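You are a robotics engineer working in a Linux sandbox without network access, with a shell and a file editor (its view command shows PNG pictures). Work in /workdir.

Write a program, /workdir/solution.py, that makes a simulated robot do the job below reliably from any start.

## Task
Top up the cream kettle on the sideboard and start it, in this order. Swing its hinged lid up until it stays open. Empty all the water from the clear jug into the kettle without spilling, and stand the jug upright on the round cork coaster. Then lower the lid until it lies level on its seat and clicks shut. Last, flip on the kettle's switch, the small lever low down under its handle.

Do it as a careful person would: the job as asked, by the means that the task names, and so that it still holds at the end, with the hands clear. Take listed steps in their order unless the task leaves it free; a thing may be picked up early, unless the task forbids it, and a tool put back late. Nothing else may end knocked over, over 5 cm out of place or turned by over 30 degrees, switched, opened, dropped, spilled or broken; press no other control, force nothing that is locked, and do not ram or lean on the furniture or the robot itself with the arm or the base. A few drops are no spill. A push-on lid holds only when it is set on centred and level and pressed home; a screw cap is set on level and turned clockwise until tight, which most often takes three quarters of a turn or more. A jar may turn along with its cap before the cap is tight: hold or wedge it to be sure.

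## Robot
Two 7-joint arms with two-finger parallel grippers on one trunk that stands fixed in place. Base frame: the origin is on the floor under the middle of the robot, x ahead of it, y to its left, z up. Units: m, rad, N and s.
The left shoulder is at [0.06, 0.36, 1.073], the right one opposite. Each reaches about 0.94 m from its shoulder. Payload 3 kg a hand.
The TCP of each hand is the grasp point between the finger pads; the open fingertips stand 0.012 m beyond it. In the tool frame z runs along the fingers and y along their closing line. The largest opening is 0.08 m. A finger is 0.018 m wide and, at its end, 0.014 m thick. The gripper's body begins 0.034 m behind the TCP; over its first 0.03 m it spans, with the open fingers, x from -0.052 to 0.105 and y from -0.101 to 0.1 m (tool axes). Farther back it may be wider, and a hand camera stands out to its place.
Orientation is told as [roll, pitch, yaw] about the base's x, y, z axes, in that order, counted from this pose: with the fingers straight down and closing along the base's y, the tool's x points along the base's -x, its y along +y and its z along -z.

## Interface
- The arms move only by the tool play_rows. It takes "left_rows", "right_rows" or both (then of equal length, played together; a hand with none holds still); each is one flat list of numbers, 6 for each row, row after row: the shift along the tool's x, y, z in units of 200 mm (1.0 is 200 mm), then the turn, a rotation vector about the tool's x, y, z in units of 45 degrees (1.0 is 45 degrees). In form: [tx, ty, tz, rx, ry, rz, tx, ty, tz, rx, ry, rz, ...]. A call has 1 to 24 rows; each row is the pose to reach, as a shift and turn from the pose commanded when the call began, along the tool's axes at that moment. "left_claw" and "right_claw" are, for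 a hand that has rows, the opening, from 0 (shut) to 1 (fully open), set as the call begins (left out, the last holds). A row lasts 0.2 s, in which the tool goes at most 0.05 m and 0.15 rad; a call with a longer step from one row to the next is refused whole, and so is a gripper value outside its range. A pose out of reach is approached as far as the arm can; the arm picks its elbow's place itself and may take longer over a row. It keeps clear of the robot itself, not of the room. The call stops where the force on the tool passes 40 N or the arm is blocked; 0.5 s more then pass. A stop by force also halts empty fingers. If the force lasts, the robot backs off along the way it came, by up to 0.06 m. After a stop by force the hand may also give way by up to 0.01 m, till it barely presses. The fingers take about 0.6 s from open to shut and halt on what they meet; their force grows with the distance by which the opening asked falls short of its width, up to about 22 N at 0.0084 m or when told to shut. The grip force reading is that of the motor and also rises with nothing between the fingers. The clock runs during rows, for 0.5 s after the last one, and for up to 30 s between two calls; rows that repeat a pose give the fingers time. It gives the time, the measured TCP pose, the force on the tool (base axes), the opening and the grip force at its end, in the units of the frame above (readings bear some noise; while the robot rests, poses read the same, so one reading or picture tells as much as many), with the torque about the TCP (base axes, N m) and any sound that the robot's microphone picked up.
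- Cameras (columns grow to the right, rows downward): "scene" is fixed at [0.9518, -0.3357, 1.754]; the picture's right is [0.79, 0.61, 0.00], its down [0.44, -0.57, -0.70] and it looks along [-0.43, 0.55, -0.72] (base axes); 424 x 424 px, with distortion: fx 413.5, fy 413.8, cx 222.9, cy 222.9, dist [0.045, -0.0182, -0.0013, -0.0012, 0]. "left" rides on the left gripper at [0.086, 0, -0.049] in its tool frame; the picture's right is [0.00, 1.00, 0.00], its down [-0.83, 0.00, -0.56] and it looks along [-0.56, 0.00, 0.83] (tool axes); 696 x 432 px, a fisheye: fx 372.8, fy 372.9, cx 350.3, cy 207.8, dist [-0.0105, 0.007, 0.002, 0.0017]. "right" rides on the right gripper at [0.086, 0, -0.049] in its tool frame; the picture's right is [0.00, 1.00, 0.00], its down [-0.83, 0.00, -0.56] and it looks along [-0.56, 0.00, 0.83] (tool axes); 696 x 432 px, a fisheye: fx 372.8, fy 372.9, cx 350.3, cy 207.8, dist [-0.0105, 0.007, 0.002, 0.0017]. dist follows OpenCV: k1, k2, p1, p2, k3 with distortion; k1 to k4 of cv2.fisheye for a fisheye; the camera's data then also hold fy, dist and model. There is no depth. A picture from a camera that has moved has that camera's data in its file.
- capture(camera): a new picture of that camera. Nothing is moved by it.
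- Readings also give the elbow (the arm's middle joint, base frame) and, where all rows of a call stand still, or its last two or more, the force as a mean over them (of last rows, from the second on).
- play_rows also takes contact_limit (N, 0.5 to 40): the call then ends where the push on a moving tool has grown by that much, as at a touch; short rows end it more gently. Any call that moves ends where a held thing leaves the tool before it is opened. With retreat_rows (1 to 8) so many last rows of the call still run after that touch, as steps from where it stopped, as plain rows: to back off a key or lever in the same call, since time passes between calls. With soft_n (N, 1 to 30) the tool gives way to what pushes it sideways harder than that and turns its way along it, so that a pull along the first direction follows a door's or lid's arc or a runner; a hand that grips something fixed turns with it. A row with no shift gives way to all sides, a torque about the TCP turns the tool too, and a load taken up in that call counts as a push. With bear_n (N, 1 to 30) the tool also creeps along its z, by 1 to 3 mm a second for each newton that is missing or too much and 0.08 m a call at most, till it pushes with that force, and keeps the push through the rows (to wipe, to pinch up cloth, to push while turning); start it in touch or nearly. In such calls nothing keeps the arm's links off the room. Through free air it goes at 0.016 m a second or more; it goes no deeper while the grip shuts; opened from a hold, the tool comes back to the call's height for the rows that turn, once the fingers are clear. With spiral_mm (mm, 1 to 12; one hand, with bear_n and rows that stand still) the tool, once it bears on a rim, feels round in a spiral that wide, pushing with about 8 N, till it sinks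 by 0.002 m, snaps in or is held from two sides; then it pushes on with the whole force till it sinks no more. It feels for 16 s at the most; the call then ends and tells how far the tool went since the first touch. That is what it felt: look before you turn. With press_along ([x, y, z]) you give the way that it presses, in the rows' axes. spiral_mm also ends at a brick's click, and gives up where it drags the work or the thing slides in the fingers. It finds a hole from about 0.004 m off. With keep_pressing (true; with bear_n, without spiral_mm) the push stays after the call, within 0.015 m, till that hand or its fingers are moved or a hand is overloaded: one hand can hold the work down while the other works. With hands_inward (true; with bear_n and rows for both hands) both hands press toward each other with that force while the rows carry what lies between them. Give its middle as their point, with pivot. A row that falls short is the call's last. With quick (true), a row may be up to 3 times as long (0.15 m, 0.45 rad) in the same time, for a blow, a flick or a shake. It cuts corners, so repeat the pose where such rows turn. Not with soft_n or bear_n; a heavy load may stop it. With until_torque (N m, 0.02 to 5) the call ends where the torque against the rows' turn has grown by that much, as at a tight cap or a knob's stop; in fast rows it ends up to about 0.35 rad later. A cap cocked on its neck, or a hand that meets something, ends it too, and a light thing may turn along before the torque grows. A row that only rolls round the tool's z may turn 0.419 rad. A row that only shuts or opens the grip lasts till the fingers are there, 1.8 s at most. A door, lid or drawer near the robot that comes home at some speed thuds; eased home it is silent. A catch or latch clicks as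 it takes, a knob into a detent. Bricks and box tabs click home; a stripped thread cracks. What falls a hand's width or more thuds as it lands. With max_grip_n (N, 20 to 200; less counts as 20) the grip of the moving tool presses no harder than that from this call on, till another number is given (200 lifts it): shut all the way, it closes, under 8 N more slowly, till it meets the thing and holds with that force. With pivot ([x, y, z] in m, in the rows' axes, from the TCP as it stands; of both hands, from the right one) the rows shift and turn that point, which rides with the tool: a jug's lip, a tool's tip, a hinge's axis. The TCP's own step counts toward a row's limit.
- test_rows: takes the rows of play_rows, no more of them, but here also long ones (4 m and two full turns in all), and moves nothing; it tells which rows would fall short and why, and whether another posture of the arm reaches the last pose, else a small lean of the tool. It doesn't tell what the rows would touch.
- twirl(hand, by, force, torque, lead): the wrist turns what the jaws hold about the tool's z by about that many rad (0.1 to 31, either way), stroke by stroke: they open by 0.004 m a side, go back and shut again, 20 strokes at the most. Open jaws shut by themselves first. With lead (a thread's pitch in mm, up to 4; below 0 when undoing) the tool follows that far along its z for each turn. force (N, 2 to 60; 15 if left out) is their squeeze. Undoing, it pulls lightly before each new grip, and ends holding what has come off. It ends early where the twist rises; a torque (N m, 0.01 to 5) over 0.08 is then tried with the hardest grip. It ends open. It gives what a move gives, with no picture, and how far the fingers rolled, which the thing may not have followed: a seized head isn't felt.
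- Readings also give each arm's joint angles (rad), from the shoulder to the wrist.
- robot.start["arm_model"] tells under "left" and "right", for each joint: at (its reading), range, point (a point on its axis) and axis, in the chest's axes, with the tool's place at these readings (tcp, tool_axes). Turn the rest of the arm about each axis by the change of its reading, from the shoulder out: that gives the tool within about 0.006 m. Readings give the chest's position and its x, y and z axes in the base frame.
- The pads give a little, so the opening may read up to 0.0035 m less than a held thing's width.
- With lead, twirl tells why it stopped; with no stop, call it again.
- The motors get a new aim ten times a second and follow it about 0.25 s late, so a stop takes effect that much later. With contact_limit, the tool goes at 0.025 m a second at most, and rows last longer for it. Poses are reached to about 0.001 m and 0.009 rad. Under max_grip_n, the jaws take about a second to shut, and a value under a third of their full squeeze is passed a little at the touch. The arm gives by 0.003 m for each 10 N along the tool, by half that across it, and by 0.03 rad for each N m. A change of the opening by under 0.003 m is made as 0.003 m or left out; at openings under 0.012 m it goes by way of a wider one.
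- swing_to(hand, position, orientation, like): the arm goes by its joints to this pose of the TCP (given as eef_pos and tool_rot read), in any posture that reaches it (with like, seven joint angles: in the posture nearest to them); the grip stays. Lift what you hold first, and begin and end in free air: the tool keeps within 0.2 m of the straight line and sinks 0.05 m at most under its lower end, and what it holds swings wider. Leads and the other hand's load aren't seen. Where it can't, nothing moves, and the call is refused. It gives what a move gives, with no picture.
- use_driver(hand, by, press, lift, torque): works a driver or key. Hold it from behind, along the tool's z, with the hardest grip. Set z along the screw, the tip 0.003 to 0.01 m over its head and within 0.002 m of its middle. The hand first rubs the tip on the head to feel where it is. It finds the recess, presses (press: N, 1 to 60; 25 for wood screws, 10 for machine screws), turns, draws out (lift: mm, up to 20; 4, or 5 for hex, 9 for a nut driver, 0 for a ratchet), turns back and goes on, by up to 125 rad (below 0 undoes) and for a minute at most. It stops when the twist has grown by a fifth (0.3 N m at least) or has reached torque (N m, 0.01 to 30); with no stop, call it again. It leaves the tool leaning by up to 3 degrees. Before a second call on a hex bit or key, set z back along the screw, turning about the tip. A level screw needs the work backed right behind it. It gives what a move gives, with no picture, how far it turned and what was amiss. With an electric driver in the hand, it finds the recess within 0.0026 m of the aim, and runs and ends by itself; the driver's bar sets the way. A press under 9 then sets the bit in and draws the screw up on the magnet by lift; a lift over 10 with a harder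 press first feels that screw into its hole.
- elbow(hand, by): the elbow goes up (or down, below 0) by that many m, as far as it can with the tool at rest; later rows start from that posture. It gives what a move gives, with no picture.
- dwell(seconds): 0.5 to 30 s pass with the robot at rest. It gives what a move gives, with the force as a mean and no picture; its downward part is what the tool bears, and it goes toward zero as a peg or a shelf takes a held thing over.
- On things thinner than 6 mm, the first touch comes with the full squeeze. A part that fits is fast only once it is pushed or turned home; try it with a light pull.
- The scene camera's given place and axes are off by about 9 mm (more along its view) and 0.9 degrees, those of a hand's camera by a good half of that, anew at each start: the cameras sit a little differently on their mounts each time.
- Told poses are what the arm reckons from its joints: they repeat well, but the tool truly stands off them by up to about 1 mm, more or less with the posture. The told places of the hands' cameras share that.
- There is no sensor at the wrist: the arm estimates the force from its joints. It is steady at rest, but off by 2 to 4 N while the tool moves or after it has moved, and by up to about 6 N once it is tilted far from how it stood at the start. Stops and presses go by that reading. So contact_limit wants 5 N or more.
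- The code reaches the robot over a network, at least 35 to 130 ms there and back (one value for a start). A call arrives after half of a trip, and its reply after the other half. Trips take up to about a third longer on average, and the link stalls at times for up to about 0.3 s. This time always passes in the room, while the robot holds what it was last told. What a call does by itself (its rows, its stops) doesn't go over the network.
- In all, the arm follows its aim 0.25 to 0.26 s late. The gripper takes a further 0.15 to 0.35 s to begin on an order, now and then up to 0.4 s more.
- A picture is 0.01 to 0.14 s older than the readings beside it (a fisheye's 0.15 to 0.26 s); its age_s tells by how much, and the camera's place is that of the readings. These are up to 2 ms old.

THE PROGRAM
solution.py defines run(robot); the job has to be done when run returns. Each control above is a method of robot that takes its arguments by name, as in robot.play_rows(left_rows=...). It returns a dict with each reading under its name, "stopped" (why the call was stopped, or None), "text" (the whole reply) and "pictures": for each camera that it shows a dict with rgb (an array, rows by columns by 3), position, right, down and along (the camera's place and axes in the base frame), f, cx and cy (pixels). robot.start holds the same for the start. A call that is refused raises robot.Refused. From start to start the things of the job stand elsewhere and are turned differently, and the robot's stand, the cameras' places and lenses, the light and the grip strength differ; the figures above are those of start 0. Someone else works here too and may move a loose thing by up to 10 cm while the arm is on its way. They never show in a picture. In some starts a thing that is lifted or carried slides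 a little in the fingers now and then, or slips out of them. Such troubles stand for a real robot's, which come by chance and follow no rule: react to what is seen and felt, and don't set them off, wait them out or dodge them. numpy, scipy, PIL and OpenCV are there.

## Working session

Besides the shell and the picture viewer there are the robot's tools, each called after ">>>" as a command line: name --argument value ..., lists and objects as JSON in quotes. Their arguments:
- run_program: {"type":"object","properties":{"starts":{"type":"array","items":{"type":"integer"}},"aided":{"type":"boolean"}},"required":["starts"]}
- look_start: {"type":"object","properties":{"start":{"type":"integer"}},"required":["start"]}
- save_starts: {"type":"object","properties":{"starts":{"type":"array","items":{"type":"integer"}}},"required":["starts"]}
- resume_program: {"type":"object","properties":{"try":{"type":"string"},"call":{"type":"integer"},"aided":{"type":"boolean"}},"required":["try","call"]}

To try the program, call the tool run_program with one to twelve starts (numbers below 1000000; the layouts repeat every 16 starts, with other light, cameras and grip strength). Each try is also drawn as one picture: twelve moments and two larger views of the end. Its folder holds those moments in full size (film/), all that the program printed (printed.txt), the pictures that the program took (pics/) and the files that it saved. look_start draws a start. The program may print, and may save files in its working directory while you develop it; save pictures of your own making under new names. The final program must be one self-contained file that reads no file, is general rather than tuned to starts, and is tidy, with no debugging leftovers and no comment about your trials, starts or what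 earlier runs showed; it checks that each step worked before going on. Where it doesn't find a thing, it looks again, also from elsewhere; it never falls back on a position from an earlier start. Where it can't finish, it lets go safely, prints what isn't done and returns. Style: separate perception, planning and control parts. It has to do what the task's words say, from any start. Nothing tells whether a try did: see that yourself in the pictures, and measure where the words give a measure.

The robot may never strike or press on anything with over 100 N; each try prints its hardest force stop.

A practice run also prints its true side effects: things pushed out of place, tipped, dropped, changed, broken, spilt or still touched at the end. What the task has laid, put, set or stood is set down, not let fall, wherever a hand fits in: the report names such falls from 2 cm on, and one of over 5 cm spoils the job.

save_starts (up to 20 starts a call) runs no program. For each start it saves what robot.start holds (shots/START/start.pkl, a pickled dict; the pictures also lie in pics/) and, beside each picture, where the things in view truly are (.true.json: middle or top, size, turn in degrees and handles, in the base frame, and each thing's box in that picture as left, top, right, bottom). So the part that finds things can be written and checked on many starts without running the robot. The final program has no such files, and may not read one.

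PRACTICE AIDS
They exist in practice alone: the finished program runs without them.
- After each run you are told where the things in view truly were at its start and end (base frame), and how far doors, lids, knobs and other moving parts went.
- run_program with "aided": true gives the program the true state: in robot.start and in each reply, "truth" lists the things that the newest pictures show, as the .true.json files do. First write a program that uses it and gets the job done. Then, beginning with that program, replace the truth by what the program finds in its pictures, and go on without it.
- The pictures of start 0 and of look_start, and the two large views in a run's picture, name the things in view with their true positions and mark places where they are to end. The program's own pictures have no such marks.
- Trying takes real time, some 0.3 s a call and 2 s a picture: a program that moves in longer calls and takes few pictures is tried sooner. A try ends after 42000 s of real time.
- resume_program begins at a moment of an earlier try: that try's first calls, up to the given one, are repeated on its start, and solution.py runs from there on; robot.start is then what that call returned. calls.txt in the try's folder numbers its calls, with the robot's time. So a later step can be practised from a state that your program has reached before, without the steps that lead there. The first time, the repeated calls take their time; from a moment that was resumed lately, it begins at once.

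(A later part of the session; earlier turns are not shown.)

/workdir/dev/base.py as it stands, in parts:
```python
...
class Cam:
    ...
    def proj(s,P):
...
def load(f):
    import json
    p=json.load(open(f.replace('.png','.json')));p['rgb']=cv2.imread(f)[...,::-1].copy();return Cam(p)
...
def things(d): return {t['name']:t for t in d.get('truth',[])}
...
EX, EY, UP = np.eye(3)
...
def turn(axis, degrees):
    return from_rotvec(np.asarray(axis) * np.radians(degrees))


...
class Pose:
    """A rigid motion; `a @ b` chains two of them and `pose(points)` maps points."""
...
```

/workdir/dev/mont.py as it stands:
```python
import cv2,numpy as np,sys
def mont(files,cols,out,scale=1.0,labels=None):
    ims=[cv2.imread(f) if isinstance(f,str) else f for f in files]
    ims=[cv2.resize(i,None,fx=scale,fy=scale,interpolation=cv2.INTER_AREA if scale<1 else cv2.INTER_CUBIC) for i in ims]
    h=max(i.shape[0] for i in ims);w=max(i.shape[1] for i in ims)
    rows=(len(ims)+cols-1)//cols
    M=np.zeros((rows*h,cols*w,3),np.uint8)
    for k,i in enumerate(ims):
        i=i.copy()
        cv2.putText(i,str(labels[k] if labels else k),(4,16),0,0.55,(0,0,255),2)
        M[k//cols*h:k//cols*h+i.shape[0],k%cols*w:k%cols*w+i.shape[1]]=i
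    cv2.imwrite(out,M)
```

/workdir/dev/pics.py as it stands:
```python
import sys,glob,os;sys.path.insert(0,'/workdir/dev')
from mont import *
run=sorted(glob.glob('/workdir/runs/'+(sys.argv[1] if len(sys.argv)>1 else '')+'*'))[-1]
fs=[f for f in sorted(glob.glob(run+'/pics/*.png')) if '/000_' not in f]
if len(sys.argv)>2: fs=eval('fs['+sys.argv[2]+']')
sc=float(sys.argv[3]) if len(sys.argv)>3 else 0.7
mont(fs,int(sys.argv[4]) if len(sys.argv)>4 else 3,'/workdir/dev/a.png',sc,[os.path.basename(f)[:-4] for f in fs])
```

>>> run_program --starts '[0,1,2,4,5,7,8,9,12,13,14,15]' --aided true

```text
start 0: the program ran to its end; ended at 38 s after 27 calls; force stops 0; side effects: none; picture: runs/024_start0/film.png
truly, at the start (base frame, m): kettle lid middle [0.862, 0.14, 1.035], turned to -0.0 degrees (shut 0.0, open 82.0); water jug middle [0.751, 0.406, 0.925], turned -123.0 degrees; kettle middle [0.881, 0.12, 0.934], turned -45.0 degrees; coaster middle [0.603, 0.469, 0.823], turned 126.0 degrees; kettle switch middle [0.83, 0.035, 0.858], turned to 0.0 degrees (shut 0.0, open 14.0)
truly, at the end (base frame, m): kettle lid middle [0.862, 0.14, 1.035], turned to -0.0 degrees (shut 0.0, open 82.0); water jug middle [0.751, 0.406, 0.925], turned -123.0 degrees; kettle middle [0.881, 0.12, 0.934], turned -45.0 degrees; coaster middle [0.603, 0.469, 0.823], turned 126.0 degrees; kettle switch middle [0.83, 0.035, 0.858], turned to 0.0 degrees (shut 0.0, open 14.0); kettle base middle [0.859, 0.142, 0.831], turned -45.0 degrees; candlestick middle [0.595, 0.672, 0.89], turned -135.0 degrees
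truly, parts that move: kettle lid turns from 0 (shut) to 82 (open) degrees: -0 at the start, -0 to -0 on the way, -0 at the end; kettle switch turns from 0 (shut) to 14 (open) degrees: 0 at the start, 0 to 0 on the way, 0 at the end
0.36 0.47 0.56 1.18 1.11 0.94 0.4 1.01

start 1: the program ran to its end; ended at 38 s after 27 calls; force stops 0; side effects: none; picture: runs/024_start1/film.png
truly, at the start (base frame, m): kettle lid middle [0.862, 0.14, 1.035], turned to -0.0 degrees (shut 0.0, open 82.0); water jug middle [0.655, 0.284, 0.925], turned -152.0 degrees; kettle middle [0.881, 0.12, 0.934], turned -45.0 degrees; coaster middle [0.537, 0.412, 0.823], turned -5.0 degrees; kettle switch middle [0.83, 0.035, 0.858], turned to 0.0 degrees (shut 0.0, open 14.0)
truly, at the end (base frame, m): kettle lid middle [0.862, 0.14, 1.035], turned to -0.0 degrees (shut 0.0, open 82.0); water jug middle [0.655, 0.284, 0.925], turned -152.0 degrees; kettle middle [0.881, 0.12, 0.934], turned -45.0 degrees; coaster middle [0.537, 0.412, 0.823], turned -5.0 degrees; kettle switch middle [0.83, 0.035, 0.858], turned to 0.0 degrees (shut 0.0, open 14.0); kettle base middle [0.859, 0.142, 0.831], turned -45.0 degrees
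truly, parts that move: kettle lid turns from 0 (shut) to 82 (open) degrees: -0 at the start, -0 to -0 on the way, -0 at the end; kettle switch turns from 0 (shut) to 14 (open) degrees: 0 at the start, 0 to 0 on the way, 0 at the end
0.36 0.47 0.56 1.18 1.11 0.94 0.4 0.85

start 2: the program ran to its end; ended at 40 s after 27 calls; force stops 0; side effects: none; picture: runs/024_start2/film.png
truly, at the start (base frame, m): kettle lid middle [0.827, 0.175, 1.035], turned to -0.0 degrees (shut 0.0, open 82.0); water jug middle [0.748, 0.452, 0.925], turned -7.0 degrees; kettle middle [0.846, 0.155, 0.934], turned -45.0 degrees; coaster middle [0.586, 0.216, 0.823], turned 44.0 degrees; kettle switch middle [0.795, 0.07, 0.858], turned to 0.0 degrees (shut 0.0, open 14.0)
truly, at the end (base frame, m): kettle lid middle [0.827, 0.175, 1.035], turned to -0.0 degrees (shut 0.0, open 82.0); water jug middle [0.748, 0.452, 0.925], turned -7.0 degrees; kettle middle [0.846, 0.155, 0.934], turned -45.0 degrees; coaster middle [0.586, 0.216, 0.823], turned 44.0 degrees; kettle switch middle [0.795, 0.07, 0.858], turned to 0.0 degrees (shut 0.0, open 14.0); candlestick middle [0.569, 0.645, 0.89], turned -135.0 degrees; kettle base middle [0.824, 0.177, 0.831], turned -45.0 degrees
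truly, parts that move: kettle lid turns from 0 (shut) to 82 (open) degrees: -0 at the start, -0 to -0 on the way, -0 at the end; kettle switch turns from 0 (shut) to 14 (open) degrees: 0 at the start, 0 to 0 on the way, 0 at the end
0.34 0.87 0.82 1.19 0.99 0.87 0.41 0.86

start 4: the program ran to its end; ended at 39 s after 27 calls; force stops 0; side effects: none; picture: runs/024_start4/film.png
truly, at the start (base frame, m): kettle lid middle [0.827, 0.176, 1.035], turned to -0.0 degrees (shut 0.0, open 82.0); water jug middle [0.702, 0.351, 0.925], turned -6.0 degrees; kettle middle [0.846, 0.155, 0.934], turned -45.0 degrees; coaster middle [0.452, 0.477, 0.823], turned -37.0 degrees; kettle switch middle [0.795, 0.07, 0.858], turned to 0.0 degrees (shut 0.0, open 14.0)
truly, at the end (base frame, m): kettle lid middle [0.827, 0.176, 1.035], turned to -0.0 degrees (shut 0.0, open 82.0); water jug middle [0.702, 0.351, 0.925], turned -6.0 degrees; kettle middle [0.846, 0.155, 0.934], turned -45.0 degrees; coaster middle [0.452, 0.477, 0.823], turned -37.0 degrees; kettle switch middle [0.795, 0.07, 0.858], turned to 0.0 degrees (shut 0.0, open 14.0); kettle base middle [0.824, 0.178, 0.831], turned -45.0 degrees
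truly, parts that move: kettle lid turns from 0 (shut) to 82 (open) degrees: -0 at the start, -0 to -0 on the way, -0 at the end; kettle switch turns from 0 (shut) to 14 (open) degrees: 0 at the start, 0 to 0 on the way, 0 at the end
0.34 0.76 0.6 1.16 0.99 0.75 0.33 0.58

start 5: the program ran to its end; ended at 38 s after 27 calls; force stops 0; side effects: none; picture: runs/024_start5/film.png
truly, at the start (base frame, m): kettle lid middle [0.862, 0.14, 1.035], turned to -0.0 degrees (shut 0.0, open 82.0); water jug middle [0.585, 0.302, 0.925], turned -2.0 degrees; kettle middle [0.881, 0.12, 0.934], turned -45.0 degrees; coaster middle [0.518, 0.507, 0.823], turned -159.0 degrees; kettle switch middle [0.83, 0.035, 0.858], turned to 0.0 degrees (shut 0.0, open 14.0)
truly, at the end (base frame, m): kettle lid middle [0.862, 0.14, 1.035], turned to -0.0 degrees (shut 0.0, open 82.0); water jug middle [0.585, 0.302, 0.925], turned -2.0 degrees; kettle middle [0.881, 0.12, 0.934], turned -45.0 degrees; coaster middle [0.518, 0.507, 0.823], turned -159.0 degrees; kettle switch middle [0.83, 0.035, 0.858], turned to 0.0 degrees (shut 0.0, open 14.0); kettle base middle [0.859, 0.142, 0.831], turned -45.0 degrees
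truly, parts that move: kettle lid turns from 0 (shut) to 82 (open) degrees: -0 at the start, -0 to -0 on the way, -0 at the end; kettle switch turns from 0 (shut) to 14 (open) degrees: 0 at the start, 0 to 0 on the way, 0 at the end
0.36 0.47 0.56 1.18 1.11 0.94 0.4 0.47

start 7: the program ran to its end; ended at 38 s after 27 calls; force stops 0; side effects: none; picture: runs/024_start7/film.png
truly, at the start (base frame, m): kettle lid middle [0.827, 0.176, 1.035], turned to -0.0 degrees (shut 0.0, open 82.0); water jug middle [0.616, 0.268, 0.925], turned -16.0 degrees; kettle middle [0.846, 0.155, 0.934], turned -45.0 degrees; coaster middle [0.449, 0.446, 0.823], turned 94.0 degrees; kettle switch middle [0.795, 0.07, 0.858], turned to 0.0 degrees (shut 0.0, open 14.0)
truly, at the end (base frame, m): kettle lid middle [0.827, 0.176, 1.035], turned to -0.0 degrees (shut 0.0, open 82.0); water jug middle [0.616, 0.268, 0.925], turned -16.0 degrees; kettle middle [0.846, 0.155, 0.934], turned -45.0 degrees; coaster middle [0.449, 0.446, 0.823], turned 94.0 degrees; kettle switch middle [0.795, 0.07, 0.858], turned to 0.0 degrees (shut 0.0, open 14.0); kettle base middle [0.824, 0.178, 0.831], turned -45.0 degrees
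truly, parts that move: kettle lid turns from 0 (shut) to 82 (open) degrees: -0 at the start, -0 to -0 on the way, -0 at the end; kettle switch turns from 0 (shut) to 14 (open) degrees: 0 at the start, 0 to 0 on the way, 0 at the end
0.34 0.87 0.82 1.19 0.99 0.87 0.41 0.68

start 8: the program ran to its end; ended at 38 s after 27 calls; force stops 0; side effects: none; picture: runs/024_start8/film.png
truly, at the start (base frame, m): kettle lid middle [0.862, 0.211, 1.035], turned to -0.0 degrees (shut 0.0, open 82.0); water jug middle [0.636, 0.407, 0.925], turned 3.0 degrees; kettle middle [0.881, 0.191, 0.934], turned -45.0 degrees; coaster middle [0.46, 0.52, 0.823], turned -115.0 degrees; kettle switch middle [0.83, 0.105, 0.858], turned to 0.0 degrees (shut 0.0, open 14.0)
truly, at the end (base frame, m): kettle lid middle [0.862, 0.211, 1.035], turned to -0.0 degrees (shut 0.0, open 82.0); water jug middle [0.636, 0.407, 0.925], turned 3.0 degrees; kettle middle [0.881, 0.191, 0.934], turned -45.0 degrees; coaster middle [0.46, 0.52, 0.823], turned -115.0 degrees; kettle switch middle [0.83, 0.105, 0.858], turned to 0.0 degrees (shut 0.0, open 14.0); kettle base middle [0.859, 0.213, 0.831], turned -45.0 degrees
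truly, parts that move: kettle lid turns from 0 (shut) to 82 (open) degrees: -0 at the start, -0 to -0 on the way, -0 at the end; kettle switch turns from 0 (shut) to 14 (open) degrees: 0 at the start, 0 to 0 on the way, 0 at the end
0.34 0.78 0.86 1.15 1.01 0.9 0.45 0.56

start 9: the program ran to its end; ended at 40 s after 27 calls; force stops 0; side effects: none; picture: runs/024_start9/film.png
truly, at the start (base frame, m): kettle lid middle [0.827, 0.176, 1.035], turned to -0.0 degrees (shut 0.0, open 82.0); water jug middle [0.607, 0.317, 0.925], turned 58.0 degrees; kettle middle [0.846, 0.155, 0.934], turned -45.0 degrees; coaster middle [0.671, 0.538, 0.823], turned 71.0 degrees; kettle switch middle [0.795, 0.07, 0.858], turned to 0.0 degrees (shut 0.0, open 14.0)
truly, at the end (base frame, m): kettle lid middle [0.827, 0.176, 1.035], turned to -0.0 degrees (shut 0.0, open 82.0); water jug middle [0.607, 0.317, 0.925], turned 58.0 degrees; kettle middle [0.846, 0.155, 0.934], turned -45.0 degrees; coaster middle [0.671, 0.538, 0.823], turned 71.0 degrees; kettle switch middle [0.795, 0.07, 0.858], turned to 0.0 degrees (shut 0.0, open 14.0); kettle base middle [0.824, 0.178, 0.831], turned -45.0 degrees
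truly, parts that move: kettle lid turns from 0 (shut) to 82 (open) degrees: -0 at the start, -0 to -0 on the way, -0 at the end; kettle switch turns from 0 (shut) to 14 (open) degrees: 0 at the start, 0 to 0 on the way, 0 at the end
0.34 0.87 0.82 1.19 0.99 0.87 0.41 0.65

start 12: the program ran to its end; ended at 38 s after 27 calls; force stops 0; side effects: none; picture: runs/024_start12/film.png
truly, at the start (base frame, m): kettle lid middle [0.827, 0.175, 1.035], turned to -0.0 degrees (shut 0.0, open 82.0); water jug middle [0.773, 0.452, 0.925], turned 68.0 degrees; kettle middle [0.846, 0.155, 0.934], turned -45.0 degrees; coaster middle [0.591, 0.256, 0.823], turned -71.0 degrees; kettle switch middle [0.795, 0.07, 0.858], turned to 0.0 degrees (shut 0.0, open 14.0)
truly, at the end (base frame, m): kettle lid middle [0.827, 0.175, 1.035], turned to -0.0 degrees (shut 0.0, open 82.0); water jug middle [0.773, 0.452, 0.925], turned 68.0 degrees; kettle middle [0.846, 0.155, 0.934], turned -45.0 degrees; coaster middle [0.591, 0.256, 0.823], turned -71.0 degrees; kettle switch middle [0.795, 0.07, 0.858], turned to 0.0 degrees (shut 0.0, open 14.0); kettle base middle [0.824, 0.177, 0.831], turned -45.0 degrees; kettle base plug middle [1.084, 0.257, 1.02], turned -45.0 degrees; kettle base cord middle [1.023, 0.246, 0.863]
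truly, parts that move: kettle lid turns from 0 (shut) to 82 (open) degrees: -0 at the start, -0 to -0 on the way, -0 at the end; kettle switch turns from 0 (shut) to 14 (open) degrees: 0 at the start, 0 to 0 on the way, 0 at the end
0.34 0.87 0.82 1.19 0.99 0.87 0.41 1.0

start 13: the program ran to its end; ended at 38 s after 27 calls; force stops 0; side effects: none; picture: runs/024_start13/film.png
truly, at the start (base frame, m): kettle lid middle [0.862, 0.14, 1.035], turned to -0.0 degrees (shut 0.0, open 82.0); water jug middle [0.642, 0.223, 0.925], turned -16.0 degrees; kettle middle [0.881, 0.12, 0.934], turned -45.0 degrees; coaster middle [0.485, 0.42, 0.823], turned 171.0 degrees; kettle switch middle [0.83, 0.035, 0.858], turned to 0.0 degrees (shut 0.0, open 14.0)
truly, at the end (base frame, m): kettle lid middle [0.862, 0.14, 1.035], turned to -0.0 degrees (shut 0.0, open 82.0); water jug middle [0.642, 0.223, 0.925], turned -16.0 degrees; kettle middle [0.881, 0.12, 0.934], turned -45.0 degrees; coaster middle [0.485, 0.42, 0.823], turned 171.0 degrees; kettle switch middle [0.83, 0.035, 0.858], turned to 0.0 degrees (shut 0.0, open 14.0); kettle base middle [0.859, 0.142, 0.831], turned -45.0 degrees
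truly, parts that move: kettle lid turns from 0 (shut) to 82 (open) degrees: -0 at the start, -0 to -0 on the way, -0 at the end; kettle switch turns from 0 (shut) to 14 (open) degrees: 0 at the start, 0 to 0 on the way, 0 at the end
0.36 0.47 0.56 1.18 1.11 0.94 0.41 0.75

start 14: the program ran to its end; ended at 39 s after 27 calls; force stops 0; side effects: none; picture: runs/024_start14/film.png
truly, at the start (base frame, m): kettle lid middle [0.862, 0.14, 1.035], turned to -0.0 degrees (shut 0.0, open 82.0); water jug middle [0.552, 0.367, 0.925], turned -175.0 degrees; kettle middle [0.881, 0.12, 0.934], turned -45.0 degrees; coaster middle [0.65, 0.547, 0.823], turned 117.0 degrees; kettle switch middle [0.83, 0.035, 0.858], turned to 0.0 degrees (shut 0.0, open 14.0)
truly, at the end (base frame, m): kettle lid middle [0.862, 0.14, 1.035], turned to -0.0 degrees (shut 0.0, open 82.0); water jug middle [0.552, 0.367, 0.925], turned -175.0 degrees; kettle middle [0.881, 0.12, 0.934], turned -45.0 degrees; coaster middle [0.65, 0.547, 0.823], turned 117.0 degrees; kettle switch middle [0.83, 0.035, 0.858], turned to 0.0 degrees (shut 0.0, open 14.0); candlestick middle [0.526, 0.604, 0.89], turned -135.0 degrees; kettle base middle [0.859, 0.142, 0.831], turned -45.0 degrees
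truly, parts that move: kettle lid turns from 0 (shut) to 82 (open) degrees: -0 at the start, -0 to -0 on the way, -0 at the end; kettle switch turns from 0 (shut) to 14 (open) degrees: 0 at the start, 0 to 0 on the way, 0 at the end
0.36 0.47 0.56 1.18 1.11 0.94 0.4 0.41

start 15: the program ran to its end; ended at 38 s after 27 calls; force stops 0; side effects: none; picture: runs/024_start15/film.png
truly, at the start (base frame, m): kettle lid middle [0.862, 0.211, 1.035], turned to -0.0 degrees (shut 0.0, open 82.0); water jug middle [0.709, 0.385, 0.925], turned 40.0 degrees; kettle middle [0.881, 0.191, 0.934], turned -45.0 degrees; coaster middle [0.547, 0.514, 0.823], turned -89.0 degrees; kettle switch middle [0.83, 0.105, 0.858], turned to 0.0 degrees (shut 0.0, open 14.0)
truly, at the end (base frame, m): kettle lid middle [0.862, 0.211, 1.035], turned to -0.0 degrees (shut 0.0, open 82.0); water jug middle [0.709, 0.385, 0.925], turned 40.0 degrees; kettle middle [0.881, 0.191, 0.934], turned -45.0 degrees; coaster middle [0.547, 0.514, 0.823], turned -89.0 degrees; kettle switch middle [0.83, 0.105, 0.858], turned to 0.0 degrees (shut 0.0, open 14.0); kettle base middle [0.859, 0.213, 0.831], turned -45.0 degrees
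truly, parts that move: kettle lid turns from 0 (shut) to 82 (open) degrees: -0 at the start, -0 to -0 on the way, -0 at the end; kettle switch turns from 0 (shut) to 14 (open) degrees: 0 at the start, 0 to 0 on the way, 0 at the end
0.34 0.78 0.86 1.15 1.01 0.89 0.44 0.81
```

```bash
cd /workdir; python3 dev/pics.py 024_start7 :9 0.8 3
```

```text
(no output)
```

View /workdir/dev/a.png

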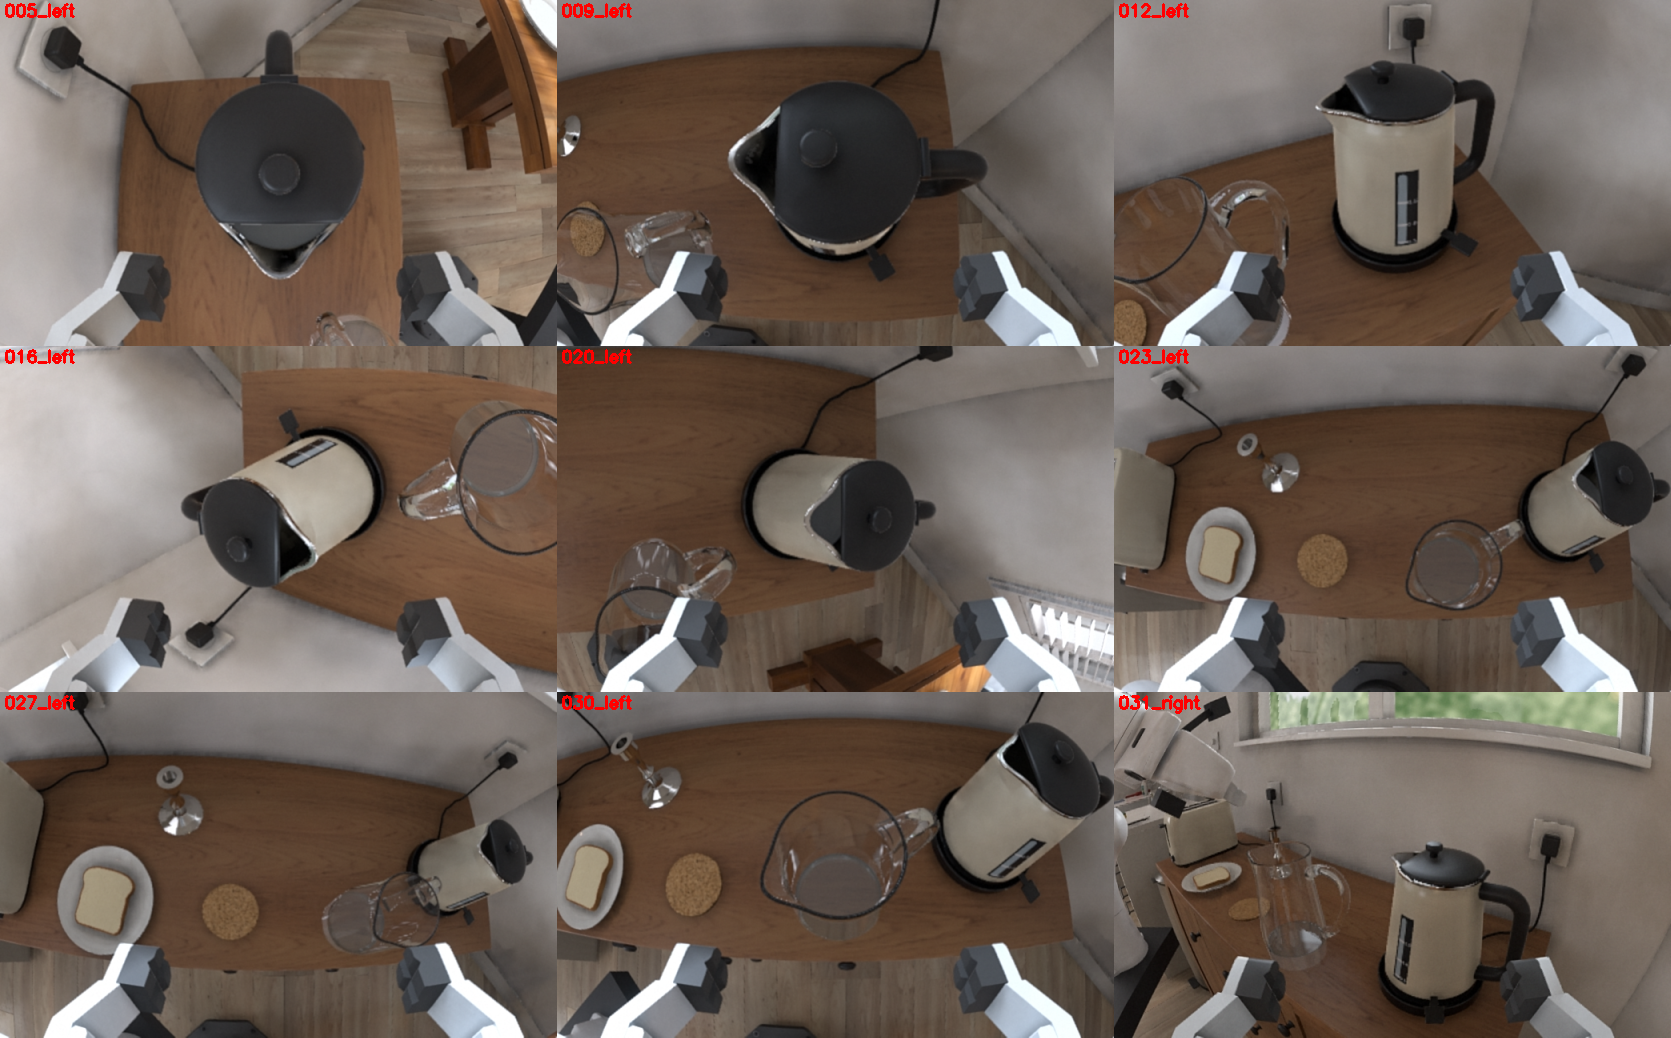

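```bash
cd /workdir; cat dev/lib.py src/a_head.py src/d_kin.py dev/glue.py > dev/base.py; cat > dev/t5.py <<'EOF'
from base import *
import glob
from mont import mont
D=pickle.load(open('/workdir/runs/024_start7/data.pkl','rb'))
K=Pose((0.824,0.1775,0.82),turn(UP,135))
c=Cam(D['left'][2])
# unwrap the cone
a=np.radians(np.arange(20,140,0.15));z=np.arange(0.25,0,-0.00025)
Aa,Z=np.meshgrid(a,z);r=np.interp(Z,[0.03,0.212],[0.076,0.0585])
uv=c.proj(K(np.stack([r*np.cos(Aa),r*np.sin(Aa),Z],-1))).astype(np.float32)
im=cv2.remap(np.ascontiguousarray(c.rgb[...,::-1]),uv[...,0],uv[...,1],cv2.INTER_CUBIC)
c2=c.rgb[50:350,230:500,::-1];c2=cv2.resize(c2,None,fx=3.3,fy=3.3,interpolation=cv2.INTER_CUBIC)
c2=(255*(c2/255.)**0.7).astype(np.uint8)
mont([im,c2],2,'/workdir/dev/a.png')
for f in sorted(glob.glob('/workdir/runs/024*/data.pkl')):
    D=pickle.load(open(f,'rb'));T={**things(D['start']),**D['truth']}
    print(f[18:26],T['kettle lid']['pivot'],T['kettle lid']['centre'],T['kettle lid']['handles'],T['kettle']['centre'],T['kettle switch']['centre'],T['kettle switch']['pivot'],T['kettle base']['centre'],T['kettle']['size'],T['water jug']['size'])
EOF
cd dev; python3 t5.py | tr -d ' '
```

```text
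start0/d[0.903,0.099,1.035][0.862,0.14,1.035][[0.85,0.151,1.058]][0.881,0.12,0.934][0.83,0.035,0.858][0.84,0.072,0.858][0.859,0.142,0.831][0.219,0.156,0.196][0.175,0.119,0.21]
start1/d[0.903,0.099,1.035][0.862,0.14,1.035][[0.85,0.151,1.058]][0.881,0.12,0.934][0.83,0.035,0.858][0.84,0.072,0.858][0.859,0.142,0.831][0.219,0.156,0.196][0.175,0.119,0.21]
start12/[0.867,0.134,1.035][0.827,0.175,1.035][[0.815,0.187,1.058]][0.846,0.155,0.934][0.795,0.07,0.858][0.805,0.108,0.858][0.824,0.177,0.831][0.219,0.156,0.196][0.175,0.119,0.21]
start13/[0.903,0.099,1.035][0.862,0.14,1.035][[0.85,0.151,1.058]][0.881,0.12,0.934][0.83,0.035,0.858][0.84,0.072,0.858][0.859,0.142,0.831][0.219,0.156,0.196][0.175,0.119,0.21]
start14/[0.903,0.099,1.035][0.862,0.14,1.035][[0.85,0.151,1.058]][0.881,0.12,0.934][0.83,0.035,0.858][0.84,0.072,0.858][0.859,0.142,0.831][0.219,0.156,0.196][0.175,0.119,0.21]
start15/[0.903,0.169,1.035][0.862,0.211,1.035][[0.85,0.222,1.058]][0.881,0.191,0.934][0.83,0.105,0.858][0.84,0.143,0.858][0.859,0.213,0.831][0.219,0.156,0.196][0.175,0.119,0.21]
start2/d[0.867,0.134,1.035][0.827,0.175,1.035][[0.815,0.187,1.058]][0.846,0.155,0.934][0.795,0.07,0.858][0.805,0.108,0.858][0.824,0.177,0.831][0.219,0.156,0.196][0.175,0.119,0.21]
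start4/d[0.867,0.134,1.035][0.827,0.176,1.035][[0.815,0.187,1.058]][0.846,0.155,0.934][0.795,0.07,0.858][0.805,0.108,0.858][0.824,0.178,0.831][0.219,0.156,0.196][0.175,0.119,0.21]
start5/d[0.903,0.099,1.035][0.862,0.14,1.035][[0.85,0.151,1.058]][0.881,0.12,0.934][0.83,0.035,0.858][0.84,0.072,0.858][0.859,0.142,0.831][0.219,0.156,0.196][0.175,0.119,0.21]
start7/d[0.867,0.134,1.035][0.827,0.176,1.035][[0.815,0.187,1.058]][0.846,0.155,0.934][0.795,0.07,0.858][0.805,0.108,0.858][0.824,0.178,0.831][0.219,0.156,0.196][0.175,0.119,0.21]
start8/d[0.903,0.169,1.035][0.862,0.211,1.035][[0.85,0.222,1.058]][0.881,0.191,0.934][0.83,0.105,0.858][0.84,0.143,0.858][0.859,0.213,0.831][0.219,0.156,0.196][0.175,0.119,0.21]
start9/d[0.867,0.134,1.035][0.827,0.176,1.035][[0.815,0.187,1.058]][0.846,0.155,0.934][0.795,0.07,0.858][0.805,0.108,0.858][0.824,0.178,0.831][0.219,0.156,0.196][0.175,0.119,0.21]
```

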